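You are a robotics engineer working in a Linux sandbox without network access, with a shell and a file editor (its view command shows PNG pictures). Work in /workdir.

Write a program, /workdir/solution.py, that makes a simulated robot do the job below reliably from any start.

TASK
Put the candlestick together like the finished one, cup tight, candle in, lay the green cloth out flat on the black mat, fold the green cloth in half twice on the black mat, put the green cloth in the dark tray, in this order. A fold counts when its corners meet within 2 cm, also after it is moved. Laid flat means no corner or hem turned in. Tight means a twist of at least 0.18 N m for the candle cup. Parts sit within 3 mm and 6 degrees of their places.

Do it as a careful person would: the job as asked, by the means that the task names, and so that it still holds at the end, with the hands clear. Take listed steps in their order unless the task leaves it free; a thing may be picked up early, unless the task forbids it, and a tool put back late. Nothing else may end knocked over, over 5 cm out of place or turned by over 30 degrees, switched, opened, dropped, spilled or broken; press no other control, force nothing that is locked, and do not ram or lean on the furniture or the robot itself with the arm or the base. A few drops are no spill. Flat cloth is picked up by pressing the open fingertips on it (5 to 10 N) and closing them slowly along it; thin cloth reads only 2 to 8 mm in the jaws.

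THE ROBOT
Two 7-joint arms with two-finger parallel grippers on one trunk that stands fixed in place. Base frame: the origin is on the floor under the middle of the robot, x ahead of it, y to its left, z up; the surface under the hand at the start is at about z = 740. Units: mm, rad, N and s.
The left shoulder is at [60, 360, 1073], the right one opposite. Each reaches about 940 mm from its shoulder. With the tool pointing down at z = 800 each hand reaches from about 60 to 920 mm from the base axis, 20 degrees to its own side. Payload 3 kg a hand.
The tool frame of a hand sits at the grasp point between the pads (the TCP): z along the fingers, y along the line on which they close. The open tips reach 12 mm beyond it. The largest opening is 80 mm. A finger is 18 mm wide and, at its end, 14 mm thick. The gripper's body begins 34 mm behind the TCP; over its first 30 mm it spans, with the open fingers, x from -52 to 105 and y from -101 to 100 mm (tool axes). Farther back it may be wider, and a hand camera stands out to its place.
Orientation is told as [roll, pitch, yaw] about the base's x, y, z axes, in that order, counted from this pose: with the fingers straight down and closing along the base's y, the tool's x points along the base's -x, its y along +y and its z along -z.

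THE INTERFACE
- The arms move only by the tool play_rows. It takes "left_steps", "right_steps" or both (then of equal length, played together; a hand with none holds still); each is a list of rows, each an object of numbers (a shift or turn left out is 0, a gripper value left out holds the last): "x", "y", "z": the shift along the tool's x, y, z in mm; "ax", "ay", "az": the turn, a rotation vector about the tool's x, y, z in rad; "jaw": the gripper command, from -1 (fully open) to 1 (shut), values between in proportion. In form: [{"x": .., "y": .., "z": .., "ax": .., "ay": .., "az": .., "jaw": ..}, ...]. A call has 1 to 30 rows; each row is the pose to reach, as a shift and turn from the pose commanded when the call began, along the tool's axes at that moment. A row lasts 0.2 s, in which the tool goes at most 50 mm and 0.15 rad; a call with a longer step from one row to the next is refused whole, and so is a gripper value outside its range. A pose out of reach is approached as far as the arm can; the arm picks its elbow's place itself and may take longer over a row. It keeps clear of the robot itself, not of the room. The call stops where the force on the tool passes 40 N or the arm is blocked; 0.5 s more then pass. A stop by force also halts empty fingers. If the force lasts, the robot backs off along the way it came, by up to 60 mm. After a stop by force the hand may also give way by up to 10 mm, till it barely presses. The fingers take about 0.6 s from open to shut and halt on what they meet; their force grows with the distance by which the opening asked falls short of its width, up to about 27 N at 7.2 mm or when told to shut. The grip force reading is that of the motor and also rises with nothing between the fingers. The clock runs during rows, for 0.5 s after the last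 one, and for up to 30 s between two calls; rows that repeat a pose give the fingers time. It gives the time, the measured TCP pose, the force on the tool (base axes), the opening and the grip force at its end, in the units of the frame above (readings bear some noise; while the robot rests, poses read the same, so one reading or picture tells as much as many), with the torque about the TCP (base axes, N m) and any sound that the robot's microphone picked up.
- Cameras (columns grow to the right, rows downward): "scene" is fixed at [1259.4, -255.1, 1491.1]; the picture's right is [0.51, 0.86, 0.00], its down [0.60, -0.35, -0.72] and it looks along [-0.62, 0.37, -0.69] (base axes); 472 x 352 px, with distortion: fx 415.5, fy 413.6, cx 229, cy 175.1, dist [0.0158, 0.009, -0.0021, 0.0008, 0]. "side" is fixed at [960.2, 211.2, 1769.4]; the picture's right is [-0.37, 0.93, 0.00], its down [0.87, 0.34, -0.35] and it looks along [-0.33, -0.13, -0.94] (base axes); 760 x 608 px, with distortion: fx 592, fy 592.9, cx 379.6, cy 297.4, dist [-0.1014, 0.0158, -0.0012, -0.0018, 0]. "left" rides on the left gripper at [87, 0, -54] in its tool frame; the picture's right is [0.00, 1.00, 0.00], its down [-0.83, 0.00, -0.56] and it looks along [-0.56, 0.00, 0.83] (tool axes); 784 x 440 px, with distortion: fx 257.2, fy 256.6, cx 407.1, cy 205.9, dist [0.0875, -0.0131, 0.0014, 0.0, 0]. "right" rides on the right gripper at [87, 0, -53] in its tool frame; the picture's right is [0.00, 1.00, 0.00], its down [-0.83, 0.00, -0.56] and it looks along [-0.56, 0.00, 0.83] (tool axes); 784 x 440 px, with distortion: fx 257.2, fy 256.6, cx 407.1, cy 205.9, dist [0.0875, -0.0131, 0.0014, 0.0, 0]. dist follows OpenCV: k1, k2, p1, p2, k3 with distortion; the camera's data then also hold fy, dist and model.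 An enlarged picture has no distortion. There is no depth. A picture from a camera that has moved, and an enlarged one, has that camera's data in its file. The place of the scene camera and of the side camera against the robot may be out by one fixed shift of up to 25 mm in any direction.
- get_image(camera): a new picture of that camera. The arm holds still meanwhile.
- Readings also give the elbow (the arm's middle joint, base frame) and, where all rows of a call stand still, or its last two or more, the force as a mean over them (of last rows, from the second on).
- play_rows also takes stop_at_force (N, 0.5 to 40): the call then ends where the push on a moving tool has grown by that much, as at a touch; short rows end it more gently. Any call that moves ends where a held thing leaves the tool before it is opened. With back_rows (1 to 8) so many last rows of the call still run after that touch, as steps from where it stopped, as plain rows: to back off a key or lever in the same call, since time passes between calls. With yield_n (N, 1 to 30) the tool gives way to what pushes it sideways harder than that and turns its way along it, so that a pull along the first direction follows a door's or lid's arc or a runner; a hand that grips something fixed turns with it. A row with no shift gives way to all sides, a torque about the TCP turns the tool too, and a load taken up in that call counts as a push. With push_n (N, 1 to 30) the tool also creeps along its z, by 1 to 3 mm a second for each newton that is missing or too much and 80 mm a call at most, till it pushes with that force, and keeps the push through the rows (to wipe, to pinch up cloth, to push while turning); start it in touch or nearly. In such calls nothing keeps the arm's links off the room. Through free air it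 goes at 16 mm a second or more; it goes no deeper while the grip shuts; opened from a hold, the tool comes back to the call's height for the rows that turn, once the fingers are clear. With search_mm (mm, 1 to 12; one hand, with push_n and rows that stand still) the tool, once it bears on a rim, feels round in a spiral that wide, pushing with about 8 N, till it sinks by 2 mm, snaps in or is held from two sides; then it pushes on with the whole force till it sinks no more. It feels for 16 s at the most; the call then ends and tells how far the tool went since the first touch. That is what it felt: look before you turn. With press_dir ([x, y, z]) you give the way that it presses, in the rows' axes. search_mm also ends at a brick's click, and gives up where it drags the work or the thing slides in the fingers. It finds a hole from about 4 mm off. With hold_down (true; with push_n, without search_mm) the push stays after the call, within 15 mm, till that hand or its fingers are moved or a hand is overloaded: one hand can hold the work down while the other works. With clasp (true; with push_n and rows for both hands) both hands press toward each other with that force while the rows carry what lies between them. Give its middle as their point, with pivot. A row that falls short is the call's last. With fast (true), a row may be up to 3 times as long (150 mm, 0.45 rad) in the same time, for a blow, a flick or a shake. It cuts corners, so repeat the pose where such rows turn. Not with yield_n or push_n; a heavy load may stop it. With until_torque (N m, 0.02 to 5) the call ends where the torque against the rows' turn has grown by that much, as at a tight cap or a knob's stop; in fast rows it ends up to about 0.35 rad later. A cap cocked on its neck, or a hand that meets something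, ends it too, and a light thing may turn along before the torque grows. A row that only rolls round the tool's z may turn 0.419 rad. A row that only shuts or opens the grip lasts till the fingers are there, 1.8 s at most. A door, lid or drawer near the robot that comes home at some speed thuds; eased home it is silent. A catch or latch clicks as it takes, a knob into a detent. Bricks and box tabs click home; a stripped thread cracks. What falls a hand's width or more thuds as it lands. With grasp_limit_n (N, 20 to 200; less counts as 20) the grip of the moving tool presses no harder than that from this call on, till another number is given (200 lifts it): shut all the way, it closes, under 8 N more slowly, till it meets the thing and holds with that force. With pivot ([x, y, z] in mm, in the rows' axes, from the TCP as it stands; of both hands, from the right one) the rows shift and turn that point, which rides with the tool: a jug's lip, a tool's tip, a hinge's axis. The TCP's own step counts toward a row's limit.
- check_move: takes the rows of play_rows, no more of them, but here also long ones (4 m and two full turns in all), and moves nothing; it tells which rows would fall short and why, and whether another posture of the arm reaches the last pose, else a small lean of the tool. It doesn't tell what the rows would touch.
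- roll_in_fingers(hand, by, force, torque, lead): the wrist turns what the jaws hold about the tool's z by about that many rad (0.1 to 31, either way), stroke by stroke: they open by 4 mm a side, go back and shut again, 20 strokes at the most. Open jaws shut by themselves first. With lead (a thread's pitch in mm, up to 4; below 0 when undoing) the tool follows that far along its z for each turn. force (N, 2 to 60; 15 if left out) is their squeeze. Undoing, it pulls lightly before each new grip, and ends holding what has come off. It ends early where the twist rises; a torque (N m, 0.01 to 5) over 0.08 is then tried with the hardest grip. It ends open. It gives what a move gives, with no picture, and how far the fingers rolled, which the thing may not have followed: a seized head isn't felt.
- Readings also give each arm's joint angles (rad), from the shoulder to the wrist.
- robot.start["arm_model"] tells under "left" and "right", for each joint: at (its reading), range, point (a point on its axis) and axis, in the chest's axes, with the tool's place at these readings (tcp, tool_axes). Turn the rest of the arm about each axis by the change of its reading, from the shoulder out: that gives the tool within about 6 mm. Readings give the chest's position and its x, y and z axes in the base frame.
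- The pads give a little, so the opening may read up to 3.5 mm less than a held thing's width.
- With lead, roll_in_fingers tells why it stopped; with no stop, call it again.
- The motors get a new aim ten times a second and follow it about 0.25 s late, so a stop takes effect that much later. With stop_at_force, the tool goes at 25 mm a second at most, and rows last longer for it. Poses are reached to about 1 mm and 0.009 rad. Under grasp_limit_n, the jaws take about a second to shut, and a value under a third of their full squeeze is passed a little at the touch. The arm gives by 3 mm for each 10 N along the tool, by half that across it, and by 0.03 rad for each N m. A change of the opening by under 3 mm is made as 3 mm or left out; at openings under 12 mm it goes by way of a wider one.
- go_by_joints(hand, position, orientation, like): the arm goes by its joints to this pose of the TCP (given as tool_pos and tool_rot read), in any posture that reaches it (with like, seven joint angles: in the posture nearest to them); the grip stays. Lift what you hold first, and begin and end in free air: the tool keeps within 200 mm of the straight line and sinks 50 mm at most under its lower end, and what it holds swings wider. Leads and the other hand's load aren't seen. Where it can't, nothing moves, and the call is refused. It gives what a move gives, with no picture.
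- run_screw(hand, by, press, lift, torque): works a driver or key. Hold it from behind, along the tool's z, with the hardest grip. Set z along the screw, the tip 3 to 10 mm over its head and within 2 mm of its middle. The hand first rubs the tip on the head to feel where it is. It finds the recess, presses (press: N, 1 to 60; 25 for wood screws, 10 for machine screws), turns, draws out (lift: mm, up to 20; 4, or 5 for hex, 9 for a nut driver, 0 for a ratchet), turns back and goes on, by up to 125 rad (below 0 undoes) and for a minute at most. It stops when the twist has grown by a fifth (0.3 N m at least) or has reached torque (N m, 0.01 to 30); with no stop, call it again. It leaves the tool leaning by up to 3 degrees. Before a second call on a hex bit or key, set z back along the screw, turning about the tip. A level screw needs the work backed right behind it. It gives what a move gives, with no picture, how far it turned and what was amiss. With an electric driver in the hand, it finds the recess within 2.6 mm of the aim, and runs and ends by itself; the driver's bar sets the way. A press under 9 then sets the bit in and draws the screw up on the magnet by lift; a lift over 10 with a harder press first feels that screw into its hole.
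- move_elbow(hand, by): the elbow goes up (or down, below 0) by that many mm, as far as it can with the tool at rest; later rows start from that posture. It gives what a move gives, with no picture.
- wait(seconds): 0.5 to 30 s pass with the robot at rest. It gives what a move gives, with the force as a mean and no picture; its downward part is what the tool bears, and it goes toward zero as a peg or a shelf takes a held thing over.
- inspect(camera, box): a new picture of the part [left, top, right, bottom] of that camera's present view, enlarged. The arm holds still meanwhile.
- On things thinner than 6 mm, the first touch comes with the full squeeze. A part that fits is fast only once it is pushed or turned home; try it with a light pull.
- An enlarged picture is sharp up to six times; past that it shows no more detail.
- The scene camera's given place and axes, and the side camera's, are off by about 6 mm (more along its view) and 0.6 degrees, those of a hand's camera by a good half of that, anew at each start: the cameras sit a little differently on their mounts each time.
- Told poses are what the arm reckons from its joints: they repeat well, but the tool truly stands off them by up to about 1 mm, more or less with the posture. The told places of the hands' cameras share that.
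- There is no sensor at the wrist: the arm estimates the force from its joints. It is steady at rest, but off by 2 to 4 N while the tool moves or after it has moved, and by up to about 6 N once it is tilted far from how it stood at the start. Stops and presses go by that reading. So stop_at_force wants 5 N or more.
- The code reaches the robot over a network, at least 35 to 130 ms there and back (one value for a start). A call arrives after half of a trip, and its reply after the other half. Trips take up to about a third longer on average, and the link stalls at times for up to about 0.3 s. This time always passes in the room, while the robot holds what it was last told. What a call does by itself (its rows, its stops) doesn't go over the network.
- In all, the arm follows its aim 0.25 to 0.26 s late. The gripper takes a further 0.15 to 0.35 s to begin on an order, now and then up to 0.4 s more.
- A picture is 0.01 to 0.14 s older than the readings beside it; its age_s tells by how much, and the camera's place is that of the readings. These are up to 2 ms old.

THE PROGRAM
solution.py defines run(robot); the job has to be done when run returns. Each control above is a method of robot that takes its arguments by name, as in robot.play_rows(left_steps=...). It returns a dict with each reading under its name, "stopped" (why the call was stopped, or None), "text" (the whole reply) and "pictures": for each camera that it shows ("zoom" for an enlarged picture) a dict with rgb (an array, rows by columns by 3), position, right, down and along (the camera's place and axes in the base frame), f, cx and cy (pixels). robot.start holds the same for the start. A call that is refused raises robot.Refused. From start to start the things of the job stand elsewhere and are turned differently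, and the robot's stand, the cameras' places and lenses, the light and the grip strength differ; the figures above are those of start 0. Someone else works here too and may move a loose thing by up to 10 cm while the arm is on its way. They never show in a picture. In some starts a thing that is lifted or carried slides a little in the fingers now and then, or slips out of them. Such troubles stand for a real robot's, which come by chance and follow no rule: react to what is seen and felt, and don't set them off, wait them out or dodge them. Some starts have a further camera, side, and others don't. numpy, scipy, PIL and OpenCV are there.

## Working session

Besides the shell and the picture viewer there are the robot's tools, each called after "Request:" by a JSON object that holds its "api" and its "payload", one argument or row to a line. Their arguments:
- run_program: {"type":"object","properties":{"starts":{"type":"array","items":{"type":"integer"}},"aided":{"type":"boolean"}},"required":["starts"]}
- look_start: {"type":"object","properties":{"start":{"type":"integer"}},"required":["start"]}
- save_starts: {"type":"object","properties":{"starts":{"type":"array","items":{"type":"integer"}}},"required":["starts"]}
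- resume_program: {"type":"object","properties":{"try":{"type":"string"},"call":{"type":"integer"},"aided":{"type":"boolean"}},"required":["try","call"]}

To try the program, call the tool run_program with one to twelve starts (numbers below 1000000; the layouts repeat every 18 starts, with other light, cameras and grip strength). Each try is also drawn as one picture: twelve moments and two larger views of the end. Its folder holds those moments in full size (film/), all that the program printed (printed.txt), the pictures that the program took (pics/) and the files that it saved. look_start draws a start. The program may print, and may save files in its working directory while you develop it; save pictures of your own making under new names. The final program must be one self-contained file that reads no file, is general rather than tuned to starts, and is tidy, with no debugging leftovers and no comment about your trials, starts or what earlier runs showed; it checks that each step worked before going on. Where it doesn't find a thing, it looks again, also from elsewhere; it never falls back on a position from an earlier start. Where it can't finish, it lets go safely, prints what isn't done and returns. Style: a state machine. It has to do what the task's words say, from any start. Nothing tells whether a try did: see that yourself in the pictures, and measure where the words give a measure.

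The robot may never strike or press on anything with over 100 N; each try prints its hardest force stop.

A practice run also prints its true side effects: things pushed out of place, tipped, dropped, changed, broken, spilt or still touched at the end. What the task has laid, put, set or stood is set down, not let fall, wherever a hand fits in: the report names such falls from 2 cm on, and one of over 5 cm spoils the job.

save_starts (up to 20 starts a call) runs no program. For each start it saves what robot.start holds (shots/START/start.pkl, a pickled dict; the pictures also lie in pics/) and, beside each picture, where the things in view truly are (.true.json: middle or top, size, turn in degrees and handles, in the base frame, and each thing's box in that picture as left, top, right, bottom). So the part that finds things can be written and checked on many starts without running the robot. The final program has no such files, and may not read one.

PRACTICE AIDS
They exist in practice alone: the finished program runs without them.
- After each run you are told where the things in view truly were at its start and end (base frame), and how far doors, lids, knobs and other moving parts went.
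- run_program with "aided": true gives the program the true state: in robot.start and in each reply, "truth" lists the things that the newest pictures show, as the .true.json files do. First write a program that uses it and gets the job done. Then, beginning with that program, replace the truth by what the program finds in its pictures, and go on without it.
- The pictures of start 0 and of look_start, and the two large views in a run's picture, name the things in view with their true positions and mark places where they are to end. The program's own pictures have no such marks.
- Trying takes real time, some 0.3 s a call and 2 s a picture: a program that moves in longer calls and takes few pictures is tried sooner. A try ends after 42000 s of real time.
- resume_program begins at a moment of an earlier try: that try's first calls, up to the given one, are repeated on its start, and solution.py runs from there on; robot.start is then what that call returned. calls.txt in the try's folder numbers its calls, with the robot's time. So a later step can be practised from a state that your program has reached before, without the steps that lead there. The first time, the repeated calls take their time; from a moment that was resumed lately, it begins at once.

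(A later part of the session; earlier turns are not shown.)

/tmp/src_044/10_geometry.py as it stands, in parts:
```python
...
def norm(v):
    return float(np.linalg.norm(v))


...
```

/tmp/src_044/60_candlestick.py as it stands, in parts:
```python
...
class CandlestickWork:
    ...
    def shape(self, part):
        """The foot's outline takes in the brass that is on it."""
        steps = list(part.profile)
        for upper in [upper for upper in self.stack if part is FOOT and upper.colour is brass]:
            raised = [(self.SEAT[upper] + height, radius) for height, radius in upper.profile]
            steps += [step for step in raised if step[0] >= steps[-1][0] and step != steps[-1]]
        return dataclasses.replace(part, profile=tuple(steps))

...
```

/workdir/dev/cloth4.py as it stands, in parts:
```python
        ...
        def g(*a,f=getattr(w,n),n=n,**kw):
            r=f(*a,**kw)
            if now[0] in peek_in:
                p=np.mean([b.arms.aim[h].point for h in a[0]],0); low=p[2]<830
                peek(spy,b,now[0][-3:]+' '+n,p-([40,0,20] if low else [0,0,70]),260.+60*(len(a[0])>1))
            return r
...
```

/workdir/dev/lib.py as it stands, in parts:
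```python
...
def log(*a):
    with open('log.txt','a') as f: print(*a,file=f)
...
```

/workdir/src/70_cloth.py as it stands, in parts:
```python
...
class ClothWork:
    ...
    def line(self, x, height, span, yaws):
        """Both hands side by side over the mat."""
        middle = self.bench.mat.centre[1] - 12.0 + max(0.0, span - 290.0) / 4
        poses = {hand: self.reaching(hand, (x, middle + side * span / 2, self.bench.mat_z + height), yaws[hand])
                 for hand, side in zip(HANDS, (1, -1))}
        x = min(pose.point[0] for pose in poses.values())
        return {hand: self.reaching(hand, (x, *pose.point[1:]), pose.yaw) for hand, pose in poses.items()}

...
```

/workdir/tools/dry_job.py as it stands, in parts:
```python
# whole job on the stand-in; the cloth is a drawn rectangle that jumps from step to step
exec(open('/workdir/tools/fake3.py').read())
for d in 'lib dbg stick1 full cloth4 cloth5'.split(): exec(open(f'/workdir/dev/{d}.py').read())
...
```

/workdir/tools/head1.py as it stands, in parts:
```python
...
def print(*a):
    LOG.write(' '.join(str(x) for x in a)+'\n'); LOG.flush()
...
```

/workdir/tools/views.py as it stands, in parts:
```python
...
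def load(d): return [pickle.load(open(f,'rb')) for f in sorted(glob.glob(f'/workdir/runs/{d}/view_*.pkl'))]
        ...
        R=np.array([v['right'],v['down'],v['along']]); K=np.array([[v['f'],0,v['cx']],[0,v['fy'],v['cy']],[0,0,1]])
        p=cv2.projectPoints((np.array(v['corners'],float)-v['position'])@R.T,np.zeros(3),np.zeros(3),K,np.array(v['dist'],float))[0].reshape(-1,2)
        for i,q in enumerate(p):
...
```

View /workdir/view/a.png

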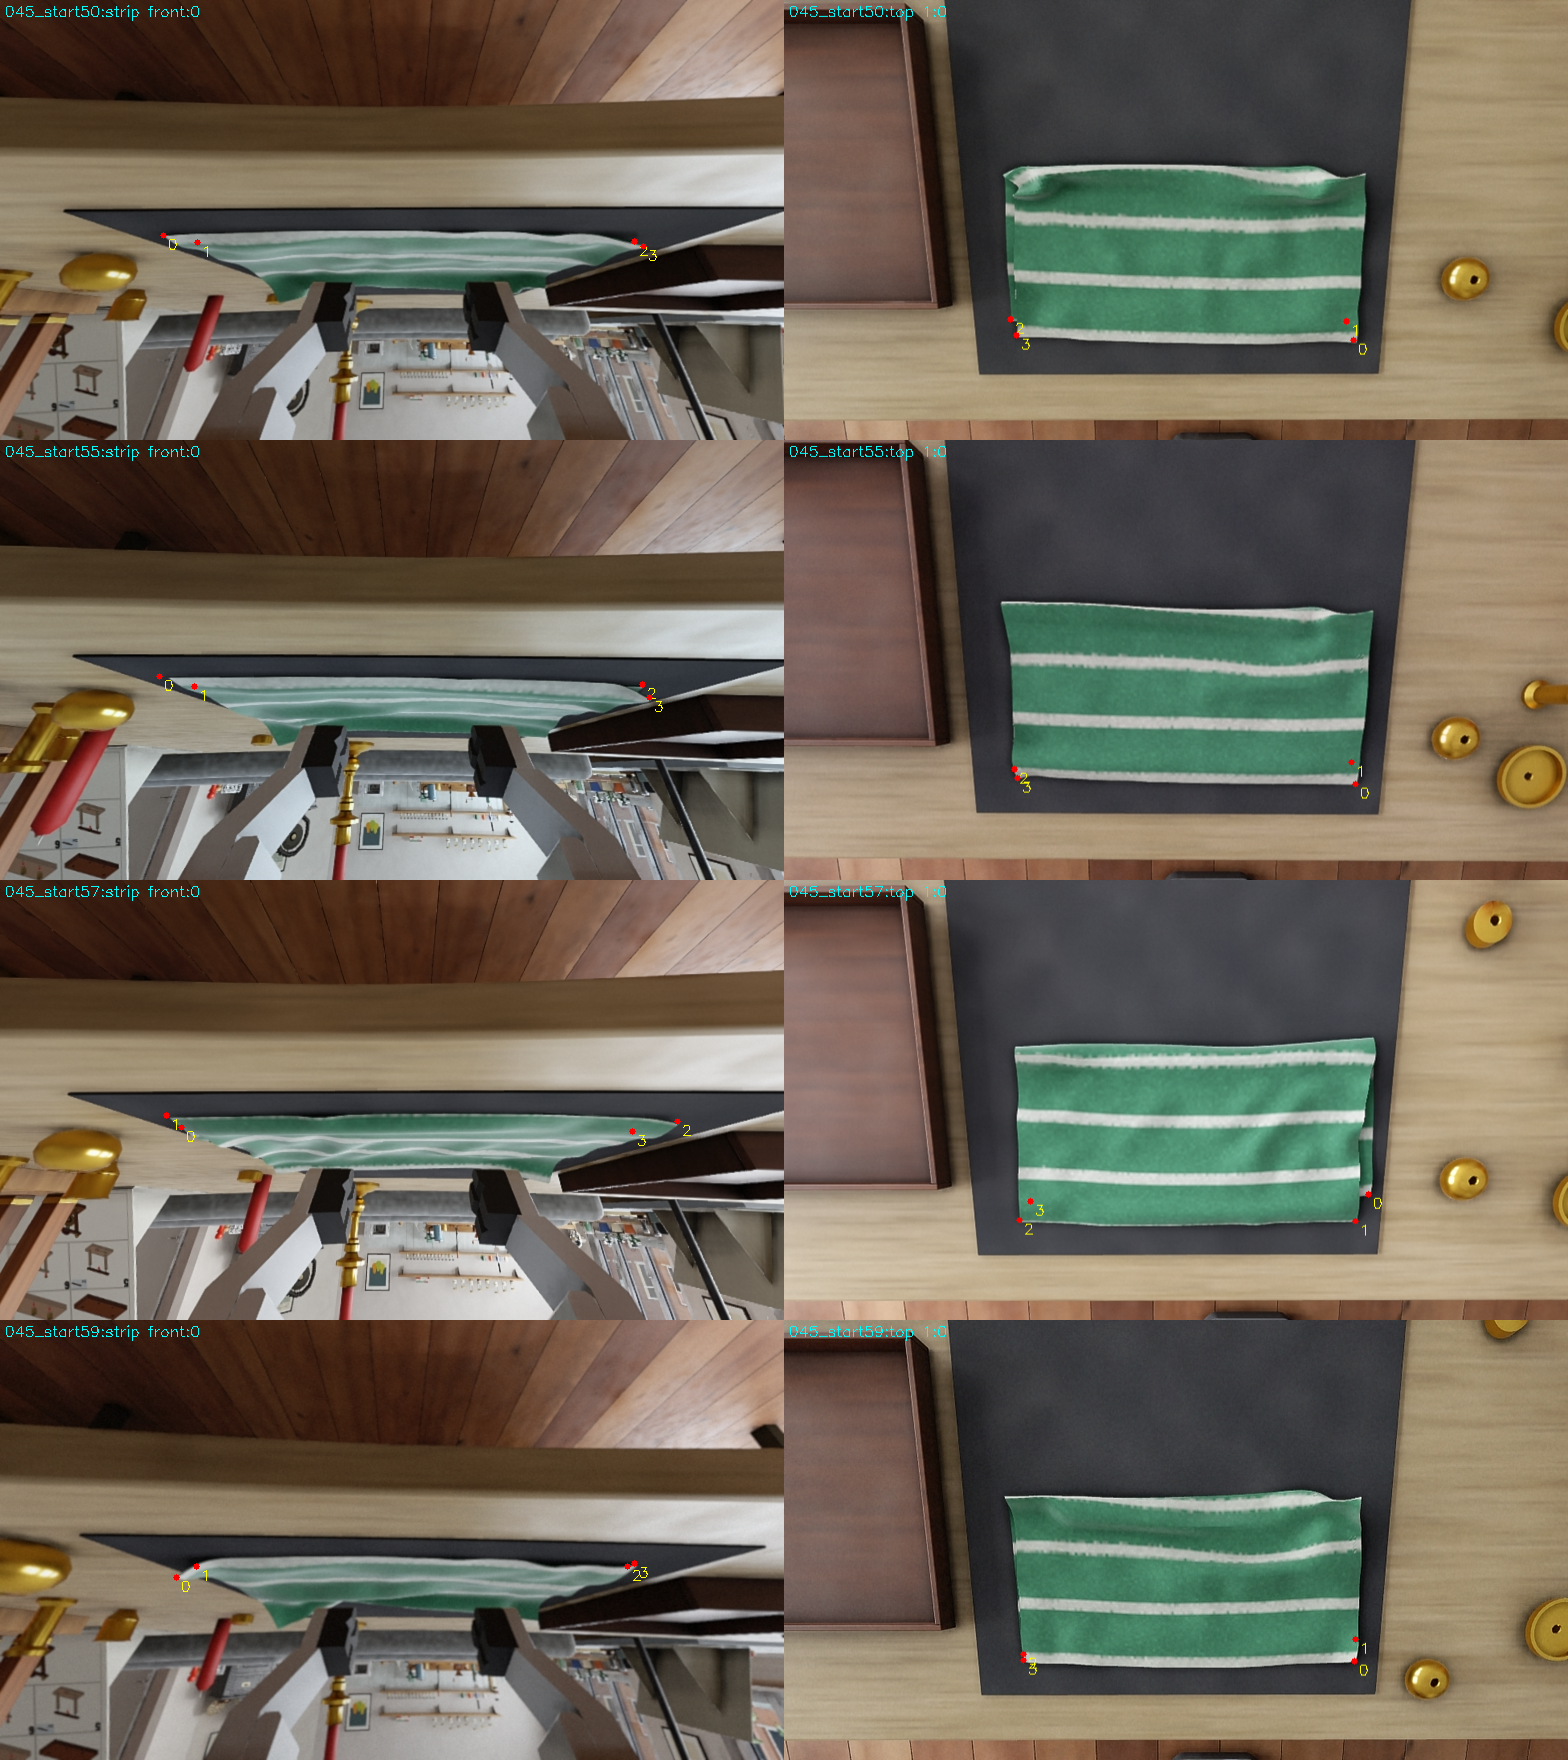

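```bash
cd /workdir; grep -n "fold_first" -A14 runs/045_start55/log.txt | head -50 | cut -c1-220; cat dev/dbg.py | head -60
```

```text
188:STATE fold_first t 261.0 rt 1648
189-  #127 check_move {} t=261.0 rt=1649 >> every row is in reach
190-> pinch
191-  #128 play_rows {} t=264.0 rt=1656 |r n10 [747.2, -25.6, 1059.7] [0.0, -0.002, 1.606] F[1.6, 0.8, 2.4] T[-0.05, 0.14, 0.07] w45.9 g0.0
192-  #129 play_rows {} t=266.5 rt=1662 |l n10 [740.8, 212.5, 1060.1] [-0.005, -0.002, -1.532] F[-0.9, 1.1, -1.6] T[0.06, -0.06, 0.08] w45.6 g0.1
193-  #130 play_rows {} t=268.8 rt=1668 |l n8 [740.0, 212.0, 768.0] [-0.003, -0.004, -1.539] F[0.8, 0.3, -1.0] T[0.08, 0.15, 0.04] w45.6 g0.1 |r n8 [747.7, -26.6, 766.8] [-0.002, 0.002, 1.606] F[1.7, 0.7, 0.0] T[-0.03, 0
194-> close_on 25.0
195-  #131 play_rows {} t=269.6 rt=1673 |l n1 [739.7, 212.1, 759.6] [-0.002, -0.004, -1.539] F[0.2, 0.9, 0.1] T[-0.03, 0.08, 0.03] w45.6 g0.0 |r n1 [748.3, -26.9, 759.3] [-0.002, 0.0, 1.606] F[3.0, -0.7, -0.8] T[0.08, 0.
196-  #132 play_rows {'push_n': 7.0, 'grasp_limit_n': 200.0} t=272.5 rt=1713 |l n7 [740.9, 211.6, 755.6] [0.004, 0.002, -1.536] F[-0.2, -0.5, 5.8] T[0.09, 0.31, 0.1] w2.4 g22.5 |r n7 [748.2, -26.1, 756.8] [-0.005, 0.002,
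197-  #133 play_rows {} t=273.2 rt=1724 |l n1 [740.9, 211.6, 755.6] [0.004, 0.002, -1.536] F[-0.2, -0.5, 6.0] T[0.1, 0.33, 0.09] w2.4 g21.3 |r n1 [748.2, -26.1, 756.8] [-0.005, 0.002, 1.604] F[1.0, 2.1, 7.4] T[-0.11, 0.2
198-  #134 play_rows {} t=274.3 rt=1739 |l n2 [739.7, 211.9, 776.1] [0.002, 0.0, -1.536] F[1.0, 0.0, -0.9] T[0.2, 0.08, -0.04] w2.4 g21.3 |r n2 [747.6, -26.3, 777.4] [0.0, 0.004, 1.604] F[1.0, 1.8, 0.5] T[-0.01, 0.09, -0
199-closed {'left': (2.4, 21.3), 'right': (2.5, 22.2)}
200-pinched {'left': (2.4, array([739.9, 211.7]), array([-1., -0.]), -1.5), 'right': (2.5, array([747.6, -26.8]), array([-1., -0.]), 1.6)}
201-  #135 play_rows {} t=276.4 rt=1771 |l n7 [740.3, 212.1, 927.5] [0.002, 0.0, -1.536] F[0.8, 0.4, -0.5] T[-0.03, 0.17, 0.07] w2.4 g21.8 |r n7 [747.3, -27.4, 926.6] [-0.001, -0.005, 1.606] F[0.3, 0.4, 1.5] T[-0.07, -0.
202-  #136 play_rows {} t=278.9 rt=1801 |l n9 [501.2, 204.8, 927.7] [-0.004, -0.005, -1.569] F[1.3, 0.2, 0.1] T[0.17, 0.18, -0.04] w2.4 g22.6 |r n9 [501.0, -33.8, 927.3] [0.0, -0.002, 1.565] F[2.5, 0.9, 0.8] T[-0.03, 0.3
--
214:fold_first area 0.51 truth [[608.0, -67.0, 743.0], [628.0, -62.0, 743.0], [620.0, 231.0, 743.0], [614.0, 226.0, 753.0]] 0.49
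215-RECT 7 144 [683.   82.1] [147.1 303.2] -0.01 0.967 top 771.0
216:MEAS {"label": "fold_first", "n": 144, "shot": 7, "t": 294.1, "folds": 1, "sides": [145.1, 293.9, 143.7, 300.3], "gaps": [2.9, 2.6, -1.8, 0.4], "area": 43133, "pts": [[609.8, -69.3], [754.9, -67.1], [759.3, 226.7], [
217-STATE fold_second t 294.1 rt 1914
218-  #145 play_rows {} t=296.6 rt=1920 |l n8 [530.5, 401.1, 1060.6] [0.005, 0.002, -3.142] F[1.7, -0.6, -1.1] T[0.2, 0.24, 0.01] w79.7 g0.1
219-  #146 play_rows {} t=299.9 rt=1927 |r n9 [549.6, -69.7, 1059.8] [0.0, -0.002, 0.007] F[-1.2, 2.6, 0.1] T[-0.18, -0.17, 0.05] w46.5 g0.0
220-  #147 play_rows {} t=302.2 rt=1932 |r n9 [548.5, 80.6, 796.2] [-0.005, -0.522, 0.005] F[0.7, 2.9, 2.4] T[-0.1, 0.06, -0.15] w46.5 g0.0
221-  #148 get_image {'camera': 'right'} t=302.2 rt=1934
222-KEEP {"k": 4, "label": "strip front", "shot": 7, "corners": [[608.0, -67.0, 743.0], [628.0, -62.0, 743.0], [620.0, 231.0, 743.0], [614.0, 226.0, 753.0]]}
223-  #149 play_rows {} t=304.6 rt=1939 |l n9 [744.7, 81.9, 1059.3] [-0.002, -0.002, -3.138] F[-0.9, 2.1, -1.0] T[-0.11, 0.01, 0.02] w45.6 g0.0
224-  #150 play_rows {} t=307.5 rt=1950 |l n8 [743.8, 82.6, 767.7] [0.0, 0.0, -3.14] F[0.0, -0.2, 0.9] T[0.14, -0.03, -0.03] w45.6 g0.0
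225-> close_on 12.0
226-  #151 play_rows {} t=308.3 rt=1956 |l n1 [744.2, 83.0, 759.1] [0.0, 0.0, -3.131] F[-0.3, 0.5, -0.1] T[0.23, 0.11, 0.01] w45.6 g0.0
227-  #152 play_rows {'push_n': 7.0, 'grasp_limit_n': 200.0} t=315.8 rt=2019 |l n7 [745.2, 83.0, 756.0] [0.003, 0.004, -3.129] F[-1.1, 0.9, 7.1] T[0.23, -0.04, 0.03] w4.1 g3.0
228-  #153 play_rows {} t=316.6 rt=2026 |l n1 [745.2, 83.0, 756.1] [0.003, 0.004, -3.129] F[-1.0, 0.8, 7.1] T[0.24, -0.04, 0.04] w4.1 g2.6
229-  #154 play_rows {} t=317.9 rt=2037 |l n1 [743.5, 82.5, 764.3] [0.002, 0.002, -3.138] F[0.0, 0.2, -1.9] T[0.0, 0.05, 0.04] w2.8 g22.6
230-closed {'left': (2.8, 22.6)}
--
446:STATE fold_first t 615.4 rt 3519
447-  #294 check_move {} t=615.4 rt=3520 >> every row is in reach
448-> pinch
449-  #295 play_rows {} t=618.6 rt=3525 |r n10 [755.3, -28.5, 1058.9] [-0.004, 0.0, 1.604] F[0.8, 1.4, 1.6] T[-0.1, 0.13, 0.16] w46.1 g0.0
450-  #296 play_rows {} t=622.1 rt=3530 |l n10 [747.6, 208.3, 1059.6] [0.0, 0.003, -1.543] F[0.5, 0.4, -0.8] T[0.03, 0.12, 0.01] w46.5 g0.0
451-  #297 play_rows {} t=624.4 rt=3534 |l n8 [747.6, 209.4, 767.2] [0.0, 0.003, -1.543] F[1.3, 0.7, -0.8] T[0.11, 0.21, 0.05] w46.5 g0.1 |r n8 [754.4, -28.5, 767.8] [0.002, -0.002, 1.602] F[0.9, 1.2, 0.9] T[-0.04, 0.12,
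452-> close_on 25.0
453-  #298 play_rows {} t=625.1 rt=3536 |l n1 [746.6, 209.3, 759.0] [0.0, 0.003, -1.543] F[0.7, 0.9, -0.2] T[0.09, 0.05, 0.03] w46.5 g0.1 |r n1 [754.5, -28.2, 758.6] [0.002, -0.002, 1.604] F[1.0, 0.5, 0.7] T[0.0, 0.13, 0
454-  #299 play_rows {'push_n': 7.0, 'grasp_limit_n': 200.0} t=633.2 rt=3576 |l n7 [748.3, 209.4, 755.3] [-0.002, 0.002, -1.541] F[0.5, 1.4, 6.9] T[0.14, 0.07, -0.04] w3.4 g3.6 |r n7 [755.3, -27.4, 757.0] [-0.003, 0.0, 1
455-  #300 play_rows {} t=634.0 rt=3580 |l n1 [748.3, 209.4, 755.3] [-0.002, 0.002, -1.541] F[0.6, 1.4, 6.9] T[0.14, 0.07, -0.03] w3.4 g3.3 |r n1 [755.3, -27.4, 757.0] [-0.003, 0.0, 1.602] F[0.3, 0.0, 6.8] T[-0.05, 0.09,
456-  #301 play_rows {} t=635.4 rt=3587 |l n2 [747.4, 209.9, 776.4] [-0.005, 0.0, -1.541] F[-0.6, 0.2, -0.7] T[0.15, 0.1, -0.07] w2.9 g2.8 |r n2 [753.9, -28.2, 776.2] [-0.002, 0.002, 1.604] F[0.0, 1.3, 0.5] T[-0.01, -0.0
457-closed {'left': (2.9, 2.8), 'right': (2.2, 22.1)}
458-pinched {'left': (2.9, array([747.2, 209.2]), array([-1., -0.]), -1.5), 'right': (2.2, array([754.3, -28.3]), array([-1., -0.]), 1.6)}
459-  #302 play_rows {} t=637.6 rt=3600 |l n7 [746.4, 208.8, 926.5] [0.002, 0.002, -1.541] F[-0.2, 0.4, -0.6] T[0.12, -0.02, -0.02] w2.9 g3.1 |r n7 [754.4, -28.4, 927.3] [0.005, 0.001, 1.604] F[1.7, 1.0, 2.3] T[0.04, 0.2
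460-  #303 play_rows {} t=640.7 rt=3616 |l n9 [500.8, 204.7, 926.1] [0.002, 0.003, -1.574] F[-0.2, 0.6, -1.1] T[0.18, -0.04, 0.13] w2.9 g2.8 |r n9 [502.9, -32.4, 927.7] [0.003, -0.005, 1.567] F[1.3, 3.3, -1.6] T[-0.34, 0
--
_shots=[0]
def top_picture(spy,view,shape,label,z):
    t=spy.truth.get('green cloth',{}); L=CLOTH_SIDE
    log(label,'area',round(shape.area/L/L,2),'truth',t.get('own_corners'),t.get('lies_open')); r=Rectangle.around(shape.outline); log('RECT',_shots[0]+1,spy.n,r.centre,r.size,round(r.yaw,2),round(shape.area/r.size.prod(),3),'top',t.get('top_z'))
    im=np.ascontiguousarray(view.sample(at(shape.grid.xy,z)))
    px=lambda p:tuple(int(q) for q in (np.asarray(p)[:2]-shape.grid.low)[::-1])
    tips=shape.tips()
    for p in tips: cv2.circle(im,px(p.point),7,(255,0,0))
    for p in t.get('own_corners',[]): cv2.drawMarker(im,px(p),(255,0,255),cv2.MARKER_TILTED_CROSS,7)
    im=np.ascontiguousarray(im[::-1,::-1][110:-110,110:-110])
    for p in tips:
        if p.likeness>0.4: u,v=px(p.point); cv2.putText(im,f'{p.likeness*10:.0f}',(549-u+6,549-v+6),0,0.6,(255,255,0),2)
    cv2.putText(im,f"{label} {shape.area/L/L:.2f} {t.get('lies_open')} #{spy.n}",(3,20),0,0.7,(255,255,0),2)
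    _shots[0]+=1; cv2.imwrite(f'top_{_shots[0]:02d}.png',im[:,:,::-1])
def watch_cloth(spy):
    init=Shape.__init__
    def keep(self,view,z,*a): self.view=view; self.z=z; init(self,view,z,*a)
    Shape.__init__=keep
    def wrapm(name,after):
        f=getattr(ClothWork,name)
        def g(self,*a,**k):
            log('>',name,*[x for x in a if isinstance(x,(str,float))]); r=f(self,*a,**k); after(self,a,r); return r
        setattr(ClothWork,name,g)
    wrapm('look',lambda s,a,r: (top_picture(spy,r.view,r,getattr(s,'label',''),r.z),setattr(s,'label','again')))
    wrapm('pinch',lambda s,a,r: log('pinched',{h:(s.arms.width(h),g.pose.point[:2],g.inward,round(g.pose.yaw,1)) for h,g in a[0].items()}))
    wrapm('stretch',lambda s,a,r: log('span',round(r)))
    wrapm('close_on',lambda s,a,r: log('closed',{h:(s.arms.width(h),s.arms.reading[h+'_gripper_force']) for h in a[0]}))
def quick_survey(b):
    a=b.arms
    views=[a.view(a.reading['pictures'][h],h) for h in HANDS]
    b.mat=find_mat(views,b.table_z); c=b.mat.centre
    b.park('left','right')
    for p in [b.overhead('left',c+[-15,20]),Pose(at(c+[-60,230],1060),-1.57)]:
        b.cruise('left',p); views.append(a.look('left'))
    b.park('left')
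    for p in [Pose(at(c+[-130,-130],1060),0),Pose(at(c+[-20,-170],1060),1.57),b.overhead('right',c+[-15,-20])]:
        b.cruise('right',p); views.append(a.look('right'))
    b.mat,a.camera_error=fit_mat_and_cameras(views,b.mat,b.table_z)
    log('mat',b.mat,{h:np.r_[e[:3],e[3:]*1000] for h,e in a.camera_error.items()})
    b.note_tray(Rectangle(c+[-5,310],np.array([225.,225]),0)); b.top=b.grid.xy[...,0]>560
def clear_foot(b,spy,foot):
    a=b.arms; S=np.array([612.,b.mat.centre[1]-435]); y=0.3
    b.cruise('right',Pose(at(foot,1060),y),width=30); a.move('right',Pose(at(foot,866),y)); a.jaws(0,'right')
    a.move('right',Pose(at(foot,1000),y),Pose(at(S,1000),y),Pose(at(S,872),y),step=30); a.move('right',Pose(at(S,866),y),step=3); a.jaws(40,'right'); b.rise('right')
    b.standing['foot']=[(S,46,26),(S,4,141)]
def side_shot(spy,b,name,pts):
    a=b.arms; b.park('right'); p=np.mean(pts,0)
    b.cruise('left',Pose(at(p+[-215,0],1060),-math.pi,(0.45,0)),width=80); a.move('left',Pose(at(p+[-125,0],810),-math.pi,(0.45,0)))
    v=a.zoom('left',np.r_[at(pts,740),at(pts,790)]); cv2.imwrite(f'side_{name}.png',v.rgb[:,:,::-1]); b.rise('left')
```

```bash
cd /workdir; cat > tools/f1c.py <<'EOF'
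import sys,glob,json,re,pickle,numpy as np,cv2
sys.path.insert(0,'/workdir/tools'); from views import load
np.set_printoptions(suppress=True,precision=1,linewidth=220)
def sample(v,P):
    R=np.array([v['right'],v['down'],v['along']]); K=np.array([[v['f'],0,v['cx']],[0,v['fy'],v['cy']],[0,0,1]])
    p=cv2.projectPoints((P.reshape(-1,3)-v['position'])@R.T,np.zeros(3),np.zeros(3),K,np.array(v['dist'],float))[0].reshape(P.shape[:2]+(2,)).astype(np.float32)
    return cv2.remap(v['rgb'],p[...,0],p[...,1],cv2.INTER_LINEAR)
ims=[]
for d in sorted(glob.glob('/workdir/runs/045_start*')):
    L=open(d+'/log.txt').read().split('\n'); V=load(d.split('/')[-1]); k=None; ff=False
    for i,l in enumerate(L):
        if l.startswith('KEEP'): k=json.loads(l[5:])['k']
        if l.startswith('STATE'): ff='fold_first' in l; pre=k
        if ff and 'push_n' in l and 'play_rows' in l:
            pos=[np.array(eval(x)) for x in re.findall(r'n\d+ (\[[^\]]*\])',l)]; v=V[pre-1]
            if len(pos)<2: continue
            m=json.loads(next(x for x in L[i:] if x.startswith('MEAS'))[5:]); c0=np.array(v['corners']); c=np.array(m['corners']); o=np.argsort(c0[:,1])
            ac=(pos[0]-pos[1])[:2]; ac/=np.linalg.norm(ac); u=np.array([ac[1],-ac[0]]); mid=(pos[0]+pos[1])[:2]/2
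            s,t=np.meshgrid(np.arange(170,-170,-1.),np.arange(170,-170,-1.),indexing='ij'); P=np.dstack([mid+s[...,None]*u+t[...,None]*ac,np.full(s.shape,743.5)])
            im=np.ascontiguousarray(sample(v,P)[:,:,::-1]); txt=d[-2:]; out=d[-2:]
            for p,ix,h in ((pos[0],o[2:],'L'),(pos[1],o[:2],'R')):
                col=int(round(170-(p[:2]-mid)@ac)); n,f=sorted(ix,key=lambda i:c0[i,0]); g=c[f]-c[n]; txt+=f' {h}{g[0]:.0f}'
                prof=im[:,col-4:col+5].astype(float).mean(1); val=prof[:,1]; 
                gr=(prof[:,1]-prof[:,2]); inside=(gr>15)|(prof.min(1)>120); idx=np.flatnonzero(inside[8:-8])+8
                white=(prof[:,2]>(np.percentile(prof[idx,2],30)+prof[idx,2].max())/2); e=170-np.flatnonzero(np.diff(white))-.5
                out+=f" | {h} low-top x {g[0]:4.0f} edges far {170-idx[0]:4d} near {170-idx[-1]:4d} n{n}f{f} stripe {e[np.abs(e)<30]}"
                for sg in(1,-1): cv2.rectangle(im,(col-9,170+sg*23),(col+9,170+sg*37),(0,0,255),1)
            print(out); cv2.line(im,(0,170),(340,170),(0,255,255),1); cv2.putText(im,txt,(60,100),0,.7,(255,0,255),2); ims.append(im)
while len(ims)%5: ims.append(0*ims[0])
cv2.imwrite('/workdir/view/a.png',np.vstack([np.hstack(ims[i:i+5]) for i in range(0,len(ims),5)]))
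EOF
python tools/f1c.py
```

```text
48 | L low-top x    0 edges far  144 near -150 n2f1 stripe [] | R low-top x    2 edges far  140 near -145 n3f0 stripe []
50 | L low-top x   13 edges far  144 near -149 n3f2 stripe [ 7.5 -0.5] | R low-top x   17 edges far  141 near -146 n0f1 stripe [10.5  1.5]
50 | L low-top x    2 edges far  145 near -152 n2f1 stripe [] | R low-top x    4 edges far  145 near -147 n3f0 stripe []
51 | L low-top x    5 edges far  146 near -146 n3f2 stripe [ 8.5 -0.5] | R low-top x    0 edges far  142 near -144 n0f1 stripe [13.5  4.5]
52 | L low-top x   -3 edges far  146 near -148 n2f3 stripe [ 0.5 -7.5] | R low-top x    3 edges far  144 near -149 n1f0 stripe [ -1.5 -10.5]
53 | L low-top x    6 edges far  146 near -157 n2f3 stripe [-1.5 -8.5] | R low-top x   -1 edges far  143 near -146 n1f0 stripe [ -3.5 -12.5]
53 | L low-top x    4 edges far  143 near -148 n3f2 stripe [ 7.5 -0.5] | R low-top x    0 edges far  143 near -147 n0f1 stripe [8.5 0.5]
54 | L low-top x    5 edges far  144 near -149 n1f2 stripe [] | R low-top x    3 edges far  145 near -149 n0f3 stripe []
55 | L low-top x    6 edges far  141 near -161 n3f2 stripe [ 2.5 -6.5] | R low-top x   20 edges far  143 near -144 n0f1 stripe [ 7.5 -0.5]
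55 | L low-top x    1 edges far  142 near -151 n3f0 stripe [] | R low-top x    2 edges far  138 near -150 n2f1 stripe []
56 | L low-top x    3 edges far  147 near -146 n3f2 stripe [10.5  1.5] | R low-top x    2 edges far  144 near -149 n0f1 stripe [ 7.5 -0.5]
56 | L low-top x    3 edges far  143 near -143 n1f0 stripe [ 2.5 -5.5] | R low-top x    0 edges far  143 near -148 n2f3 stripe [ 0.5 -8.5]
57 | L low-top x   17 edges far  143 near -146 n2f3 stripe [ -2.5 -10.5] | R low-top x   24 edges far  142 near -145 n1f0 stripe [ -0.5 -10.5]
58 | L low-top x    1 edges far  147 near -146 n0f1 stripe [10.5  1.5] | R low-top x    5 edges far  143 near -148 n3f2 stripe [9.5 0.5]
59 | L low-top x    5 edges far  145 near -147 n3f2 stripe [10.5  1.5] | R low-top x   17 edges far  142 near -147 n0f1 stripe [10.5  1.5]
```

View /workdir/view/a.png

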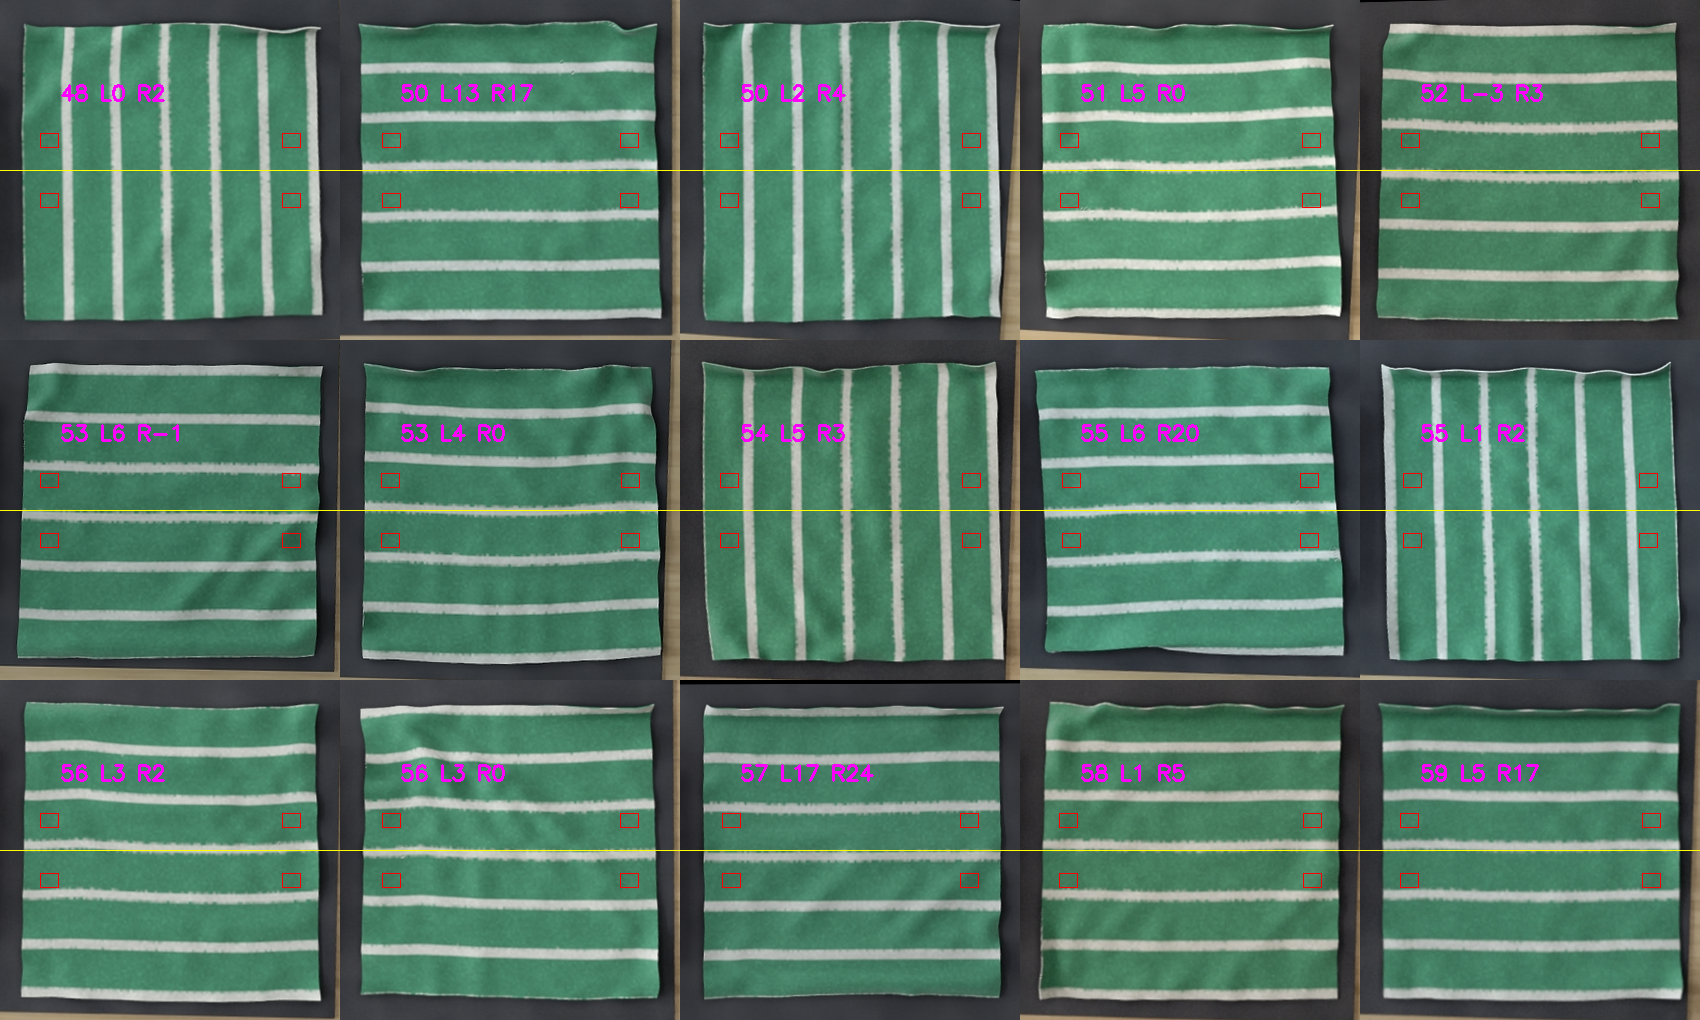

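```bash
cd /workdir; cat > tools/f2b.py <<'EOF'
import sys,glob,json,numpy as np
np.set_printoptions(suppress=True,precision=0,linewidth=220)
for run in sys.argv[1:]:
  for d in sorted(glob.glob(f'/workdir/runs/{run}_start*'),key=lambda d:int(d.split('start')[-1])):
    last=None; V=''; W=''
    for l in open(d+'/log.txt'):
        if l.startswith('V '): V=l[2:].strip()
        if l.startswith('KEEP') and 'shut' in l: W=json.loads(l[5:])['label']
        if l.startswith('MEAS'):
            m=json.loads(l[5:])
            if m['label']=='fold_first' and m['corners'] and last['corners']:
                c0=np.array(last['corners']); o=np.argsort(c0[:,1]); (rn,rf),(ln,lf)=[sorted(ix,key=lambda i:c0[i,0]) for ix in(o[:2],o[2:])]
                order=[lf,ln,rn,rf]  # bottom to top after the second fold (left half is laid under)
                c=np.array(m['corners']); F1=f"F1 L{(c[lf]-c[ln])} R{(c[rf]-c[rn])}"
            elif last and m['corners'] and (last['label'] in('fold_first','fold_second') and m['label'] in('fold_second','setback','stow')):
                c=np.array(m['corners'])[order]; mid=c.mean(0); D=np.linalg.norm(c[:,None]-c,axis=2).max()
                print(d[-2:],m['label'][:6],V.replace('"','')[1:-1] if m['label']!='stow' else '',W,F1 if m['label']!='stow' else '',f'D{D:.0f} m{m["misfit"]:.0f}',np.array(m['sides']),'lf,ln,rn,rf',*[np.r_[p[:2]-mid[:2],p[2]-742] for p in c])
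            last=m
EOF
python tools/f2b.py 045
```

```text
48 setbac h: 54.0, opening: 36.0 shut 5.0 4.2 F1 L[ 0. -1. -4.] R[ 2. -3. -1.] D11 m147 [150. 149. 149. 152.] lf,ln,rn,rf [-3. -1.  6.] [ 0. -1. 12.] [4. 0. 2.] [-2.  2.  4.]
50 fold_s h: 60.0, opening: 42.0 shut 1.9 4.3 F1 L[13.  7. -7.] R[17.  7. -1.] D56 m30 [156. 159. 151. 167.] lf,ln,rn,rf [-17.  21.   2.] [-4.  2.  8.] [ 17. -24.   4.] [5. 1. 4.]
50 stow  shut 1.9 4.3  D64 m33 [150. 166. 151. 185.] lf,ln,rn,rf [-15.  29.   7.] [-5.  0. 13.] [ 13. -29.   9.] [ 6. -1.  7.]
50 setbac h: 54.0, opening: 36.0 shut 3.2 4.3 F1 L[ 2.  0. -2.] R[ 4. -7. -8.] D11 m148 [150. 148. 150. 155.] lf,ln,rn,rf [-3. -2.  4.] [-1. -2.  9.] [6. 0. 1.] [-1.  3.  3.]
51 fold_s h: 54.0, opening: 36.0 shut 5.5 4.1 F1 L[ 5.  7. -4.] R[  0.   1. -14.] D24 m16 [165. 148. 151. 150.] lf,ln,rn,rf [-8.  5.  4.] [ 4. -3. 11.] [12. -6.  1.] [-8.  3.  3.]
51 stow  shut 5.5 4.1  D26 m17 [162. 147. 151. 164.] lf,ln,rn,rf [-5.  9.  9.] [ 2.  3. 14.] [ 10. -12.   4.] [-8.  1. 10.]
52 fold_s h: 54.0, opening: 36.0 shut 3.2 4.6 F1 L[-3. -7. -2.] R[ 3. -4. -7.] D13 m5 [151. 147. 151. 149.] lf,ln,rn,rf [-4.  0. 10.] [-2. -3. 11.] [ 6. -1.  1.] [0. 3. 3.]
52 stow  shut 3.2 4.6  D13 m5 [155. 148. 148. 152.] lf,ln,rn,rf [-4.  0. 15.] [-0.  1. 16.] [ 6. -3.  6.] [-2.  2.  7.]
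53 fold_s h: 60.0, opening: 42.0 shut 3.1 4.9 F1 L[ 6. -6. -5.] R[-1. -7. -2.] D21 m7 [153. 145. 150. 149.] lf,ln,rn,rf [-6.  6.  1.] [-6. -2.  8.] [14. -4.  1.] [-2. -0.  2.]
53 stow  shut 3.1 4.9  D22 m17 [156. 146. 148. 165.] lf,ln,rn,rf [-6.  6.  5.] [-4.  2. 13.] [12. -6.  5.] [-2. -2.  5.]
53 fold_s h: 54.0, opening: 36.0 shut 4.7 3.4 F1 L[4. 6. 0.] R[ 0.  3. -1.] D13 m9 [150. 148. 151. 155.] lf,ln,rn,rf [-6.  2.  3.] [-4.  4.  6.] [ 6. -0.  1.] [ 4. -4.  3.]
53 stow  shut 4.7 3.4  D13 m11 [154. 147. 148. 161.] lf,ln,rn,rf [-6.  2.  6.] [-2.  4.  9.] [ 6. -2.  4.] [ 3. -4.  6.]
54 setbac h: 60.0, opening: 42.0 shut 5.5 4.9 F1 L[ 5. 12.  0.] R[ 3.  6. -4.] D15 m153 [152. 143. 149. 152.] lf,ln,rn,rf [-6.  0.  5.] [8. 0. 9.] [ 1. -3.  1.] [-4.  2.  4.]
55 fold_s h: 54.0, opening: 46.0 shut 2.8 7.1 F1 L[  6.   5. -10.] R[20.  5.  0.] D30 m29 [155. 147. 144. 166.] lf,ln,rn,rf [-9.  3.  2.] [-2.  1. 14.] [ 12. -16.   4.] [-2. 11.  5.]
55 stow  shut 2.8 7.1  D34 m28 [157. 141. 142. 180.] lf,ln,rn,rf [-6.  6.  9.] [-0.  4. 18.] [ 10. -20.   7.] [-4. 10.  9.]
55 fold_s h: 60.0, opening: 42.0 shut 5.3 5.2 F1 L[ 1.  6. -2.] R[ 2.  4. -1.] D14 m7 [150. 145. 150. 152.] lf,ln,rn,rf [-7.  2.  8.] [ 1.  3. 12.] [ 5. -2.  1.] [ 2. -2.  1.]
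55 stow  shut 5.3 5.2  D15 m6 [153. 146. 149. 155.] lf,ln,rn,rf [-8.  2. 11.] [ 2.  4. 16.] [ 4. -4.  4.] [ 2. -2.  4.]
56 fold_s h: 54.0, opening: 36.0 shut 4.9 3.6 F1 L[ 3.  3. -1.] R[ 2.  1. -9.] D12 m5 [153. 147. 152. 150.] lf,ln,rn,rf [-5.  2.  5.] [-3.  0.  7.] [ 6. -2.  1.] [ 1. -0.  3.]
56 stow  shut 4.9 3.6  D9 m7 [155. 147. 150. 156.] lf,ln,rn,rf [-3.  2.  8.] [-0.  2. 10.] [ 5. -2.  4.] [-1. -2.  6.]
56 fold_s h: 54.0, opening: 46.0 shut 5.3 7.2 F1 L[  3.   8. -12.] R[ 0.  1. -2.] D33 m22 [158. 145. 150. 165.] lf,ln,rn,rf [-15.   7.   1.] [-6.  8. 19.] [15. -7.  1.] [ 5. -7. 11.]
56 stow  shut 5.3 7.2  D33 m26 [162. 150. 146. 171.] lf,ln,rn,rf [-14.   8.   4.] [-6. 10. 22.] [ 14. -10.   7.] [ 6. -8. 14.]
57 fold_s h: 60.0, opening: 42.0 shut 2.2 4.5 F1 L[ 17. -11.   1.] R[ 24. -10.   0.] D59 m20 [156. 155. 136. 172.] lf,ln,rn,rf [ 5. -1.  8.] [  5. -21.   5.] [  9. -11.   2.] [-20.  32.   3.]
57 stow  shut 2.2 4.5  D60 m22 [154. 155. 136. 174.] lf,ln,rn,rf [ 9.  4. 10.] [  1. -15.  15.] [  5. -22.   9.] [-16.  34.   6.]
58 fold_s h: 54.0, opening: 46.0 shut 4.2 6.0 F1 L[  1.   1. -14.] R[ 5. -6. -1.] D21 m7 [145. 146. 154. 152.] lf,ln,rn,rf [-5.  2.  8.] [-1.  0. 20.] [ 8. -2.  1.] [-2. -0.  2.]
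58 stow  shut 4.2 6.0  D22 m8 [154. 149. 150. 153.] lf,ln,rn,rf [-6.  1. 14.] [ 0.  3. 24.] [ 6. -3.  4.] [-2. -2.  7.]
59 setbac h: 54.0, opening: 46.0 shut 2.5 1.8 F1 L[5. 0. 0.] R[ 17.  -4. -12.] D97 m157 [171. 158. 137. 139.] lf,ln,rn,rf [-9. 18.  1.] [-17.  45.   7.] [ -3. -51.   5.] [ 28. -11.   1.]
```

```bash
cd /workdir; cat > tools/sm.py <<'EOF'
import sys,glob,json,numpy as np
np.set_printoptions(suppress=True,precision=0,linewidth=220)
for run in sys.argv[1:]:
  for d in sorted(glob.glob(f'/workdir/runs/{run}_start*'),key=lambda d:int(d.split('start')[-1])):
    last=None
    for l in open(d+'/log.txt'):
        if l.startswith('MEAS'):
            m=json.loads(l[5:])
            if m['label']=='smooth' and m['corners'] and last['corners']:
                c0=np.array(last['corners']); c=np.array(m['corners']); P=np.array(last['pts']); o=[np.argmin(np.linalg.norm(c0[:,:2]-p,axis=1)) for p in P]
                print(d[-2:],f"#{m['shot']:2d}",f"{last['label']:6s}",o,'z',c0[o,2]-742,'->',c[o,2]-742,'m',round(last['misfit']),'->',round(m['misfit']),np.array(m['sides']),np.array(m['gaps']),round(m['area']/292**2,3),m['open'],f"{m['t']-last['t']:.0f}s")
            last=m
EOF
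python tools/sm.py 045 | sed 's/np.int64//g; s/[()]//g'
```

```text
48 #10 toward [3, 0, 1, 2] z [ 1. 11. 13.  1.] -> [1. 9. 9. 1.] m 24 -> 15 [300. 286. 277. 288.] [ 0.  1. -2. -1.] 1.001 0.97 45s
48 #12 away   [0, 3, 2, 1] z [ 1. 18. 13.  1.] -> [ 1. 18. 11.  1.] m 14 -> 15 [277. 288. 288. 290.] [  4. -14.  -1.  -2.] 1.0 0.97 46s
48 #14 toward [0, 3, 2, 1] z [ 1. 15. 11.  7.] -> [ 1. 13. 10.  5.] m 26 -> 25 [267. 291. 288. 294.] [-4. -8. -2. -0.] 0.994 0.95 44s
48 #16 away   [3, 0, 1, 2] z [ 1. 17. 17.  6.] -> [ 1. 17.  8.  4.] m 14 -> 15 [277. 289. 291. 296.] [ 0. -7. -1.  1.] 1.01 0.99 44s
49 #20 toward [2, 1, 0, 3] z [10.  1.  5.  7.] -> [ 2.  1.  4. 12.] m 21 -> 13 [295. 293. 292. 293.] [ 1.  8. -1.  1.] 1.015 0.97 45s
50 # 7 away   [0, 1, 2, 3] z [ 4. 31. 11.  7.] -> [ 3. 24. 10.  7.] m 27 -> 6 [293. 291. 288. 298.] [ 0. -0. -5.  2.] 1.021 0.98 43s
50 #15 toward [3, 0, 1, 2] z [ 8. 15. 21.  1.] -> [ 6. 12. 11.  1.] m 17 -> 14 [290. 288. 278. 292.] [ 0. -3. -2. -2.] 0.999 0.97 44s
50 #18 toward [0, 3, 2, 1] z [1. 3. 8. 1.] -> [1. 2. 8. 1.] m 18 -> 18 [274. 292. 290. 293.] [-3.  1. -3.  2.] 1.001 0.98 42s
50 #20 away   [3, 0, 1, 2] z [ 7. 15. 27.  1.] -> [ 7. 14. 17.  1.] m 13 -> 6 [289. 288. 297. 296.] [ 1. -2.  1.  4.] 1.019 0.99 43s
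51 # 6 away   [0, 1, 2, 3] z [14. 17. 10.  1.] -> [12. 17.  2.  1.] m 12 -> 11 [281. 286. 294. 297.] [ 2. -5.  6. -0.] 0.996 0.95 43s
51 #17 toward [3, 2, 1, 0] z [8. 9. 3. 1.] -> [ 7. 10.  3.  1.] m 24 -> 27 [286. 271. 280. 274.] [ 0. -6. 17.  1.] 0.96 0.93 46s
52 # 8 toward [1, 0, 3, 2] z [1. 1. 1. 3.] -> [12.  1.  1.  3.] m 28 -> 37 [295. 292. 292. 282.] [-8.  5. 23.  2.] 0.997 0.97 43s
52 #11 away   [1, 0, 3, 2] z [ 8. 12.  1.  1.] -> [ 6. 12.  1.  1.] m 17 -> 10 [290. 291. 293. 298.] [ 1. -2.  6.  2.] 1.02 0.98 43s
53 # 6 toward [1, 0, 3, 2] z [1. 8. 4. 2.] -> [1. 7. 3. 1.] m 18 -> 6 [286. 292. 291. 298.] [2. 1. 4. 0.] 1.009 0.99 44s
53 #15 away   [0, 1, 2, 3] z [ 1.  1. 11.  1.] -> [ 1.  1. 11.  1.] m 20 -> 10 [290. 282. 284. 296.] [ 2.  1. -6.  0.] 1.002 0.97 44s
54 # 6 toward [3, 0, 1, 2] z [ 2.  3. 12.  1.] -> [1. 3. 9. 1.] m 30 -> 15 [296. 277. 288. 290.] [ 0.  1. -2.  1.] 0.991 0.96 46s
54 # 8 away   [0, 3, 2, 1] z [ 3. 28. 13.  1.] -> [ 4. 20. 13.  1.] m 10 -> 6 [296. 290. 286. 292.] [ 1.  1. -6.  2.] 1.011 0.97 44s
54 #19 toward [2, 3, 0, 1] z [ 8.  1.  4. 15.] -> [ 6.  1.  1. 15.] m 16 -> 16 [287. 295. 291. 292.] [-1.  2.  4. 10.] 1.01 0.95 43s
55 # 6 toward [0, 1, 2, 3] z [ 1. 22.  6.  1.] -> [ 1. 15.  5.  1.] m 13 -> 10 [286. 289. 282. 297.] [ 3. -2. -0.  1.] 0.978 0.96 45s
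55 #14 away   [2, 1, 0, 3] z [ 1. 11. 12.  2.] -> [ 1. 11. 10.  2.] m 10 -> 9 [283. 286. 287. 290.] [ 3. -5. -4.  3.] 0.98 0.96 44s
56 #14 away   [2, 3, 0, 1] z [ 5. 15.  1. 11.] -> [ 4. 14.  1. 11.] m 9 -> 8 [288. 284. 285. 298.] [ 2. -2. -1.  2.] 0.995 0.96 43s
57 # 6 toward [1, 0, 3, 2] z [1. 1. 1. 3.] -> [1. 1. 1. 4.] m 22 -> 21 [287. 292. 271. 293.] [ 3.  2. -1. -9.] 0.989 0.97 46s
57 #10 away   [1, 0, 3, 2] z [ 1. 16. 16.  4.] -> [ 1. 16. 11.  2.] m 19 -> 15 [277. 291. 290. 298.] [ 3. -4.  1.  0.] 1.004 0.96 45s
57 #12 toward [1, 0, 3, 2] z [ 1. 15. 11.  2.] -> [ 1. 14. 11.  2.] m 18 -> 19 [279. 294. 273. 294.] [-1. -4. -1. -8.] 0.983 0.96 46s
57 #15 toward [0, 1, 2, 3] z [ 2. 19. 10.  1.] -> [ 1. 19.  5.  1.] m 24 -> 18 [274. 290. 277. 297.] [-1. -4. -3. -1.] 0.972 0.93 46s
57 #18 toward [1, 0, 3, 2] z [ 1. 15.  9.  8.] -> [ 1. 15.  6.  4.] m 10 -> 9 [283. 293. 288. 294.] [-1. -4.  1.  1.] 0.997 0.96 46s
58 # 8 toward [2, 3, 0, 1] z [ 1.  1.  1. 18.] -> [ 1.  1.  1. 13.] m 17 -> 17 [293. 275. 293. 292.] [ 2.  1.  2. -1.] 0.986 0.95 46s
59 #13 away   [2, 1, 0, 3] z [1. 1. 4. 6.] -> [1. 1. 3. 5.] m 17 -> 14 [291. 278. 290. 295.] [ 2.  5.  0. -0.] 0.992 0.96 48s
59 #15 toward [2, 1, 0, 3] z [1. 1. 7. 1.] -> [1. 1. 6. 1.] m 14 -> 14 [278. 289. 295. 296.] [ 2.  4. -0.  1.] 0.989 0.96 46s
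59 #18 toward [1, 2, 3, 0] z [25. 14. 14.  1.] -> [19. 14. 13.  1.] m 24 -> 23 [280. 293. 269. 291.] [-0. -4. -5. -4.] 0.989 0.95 47s
```

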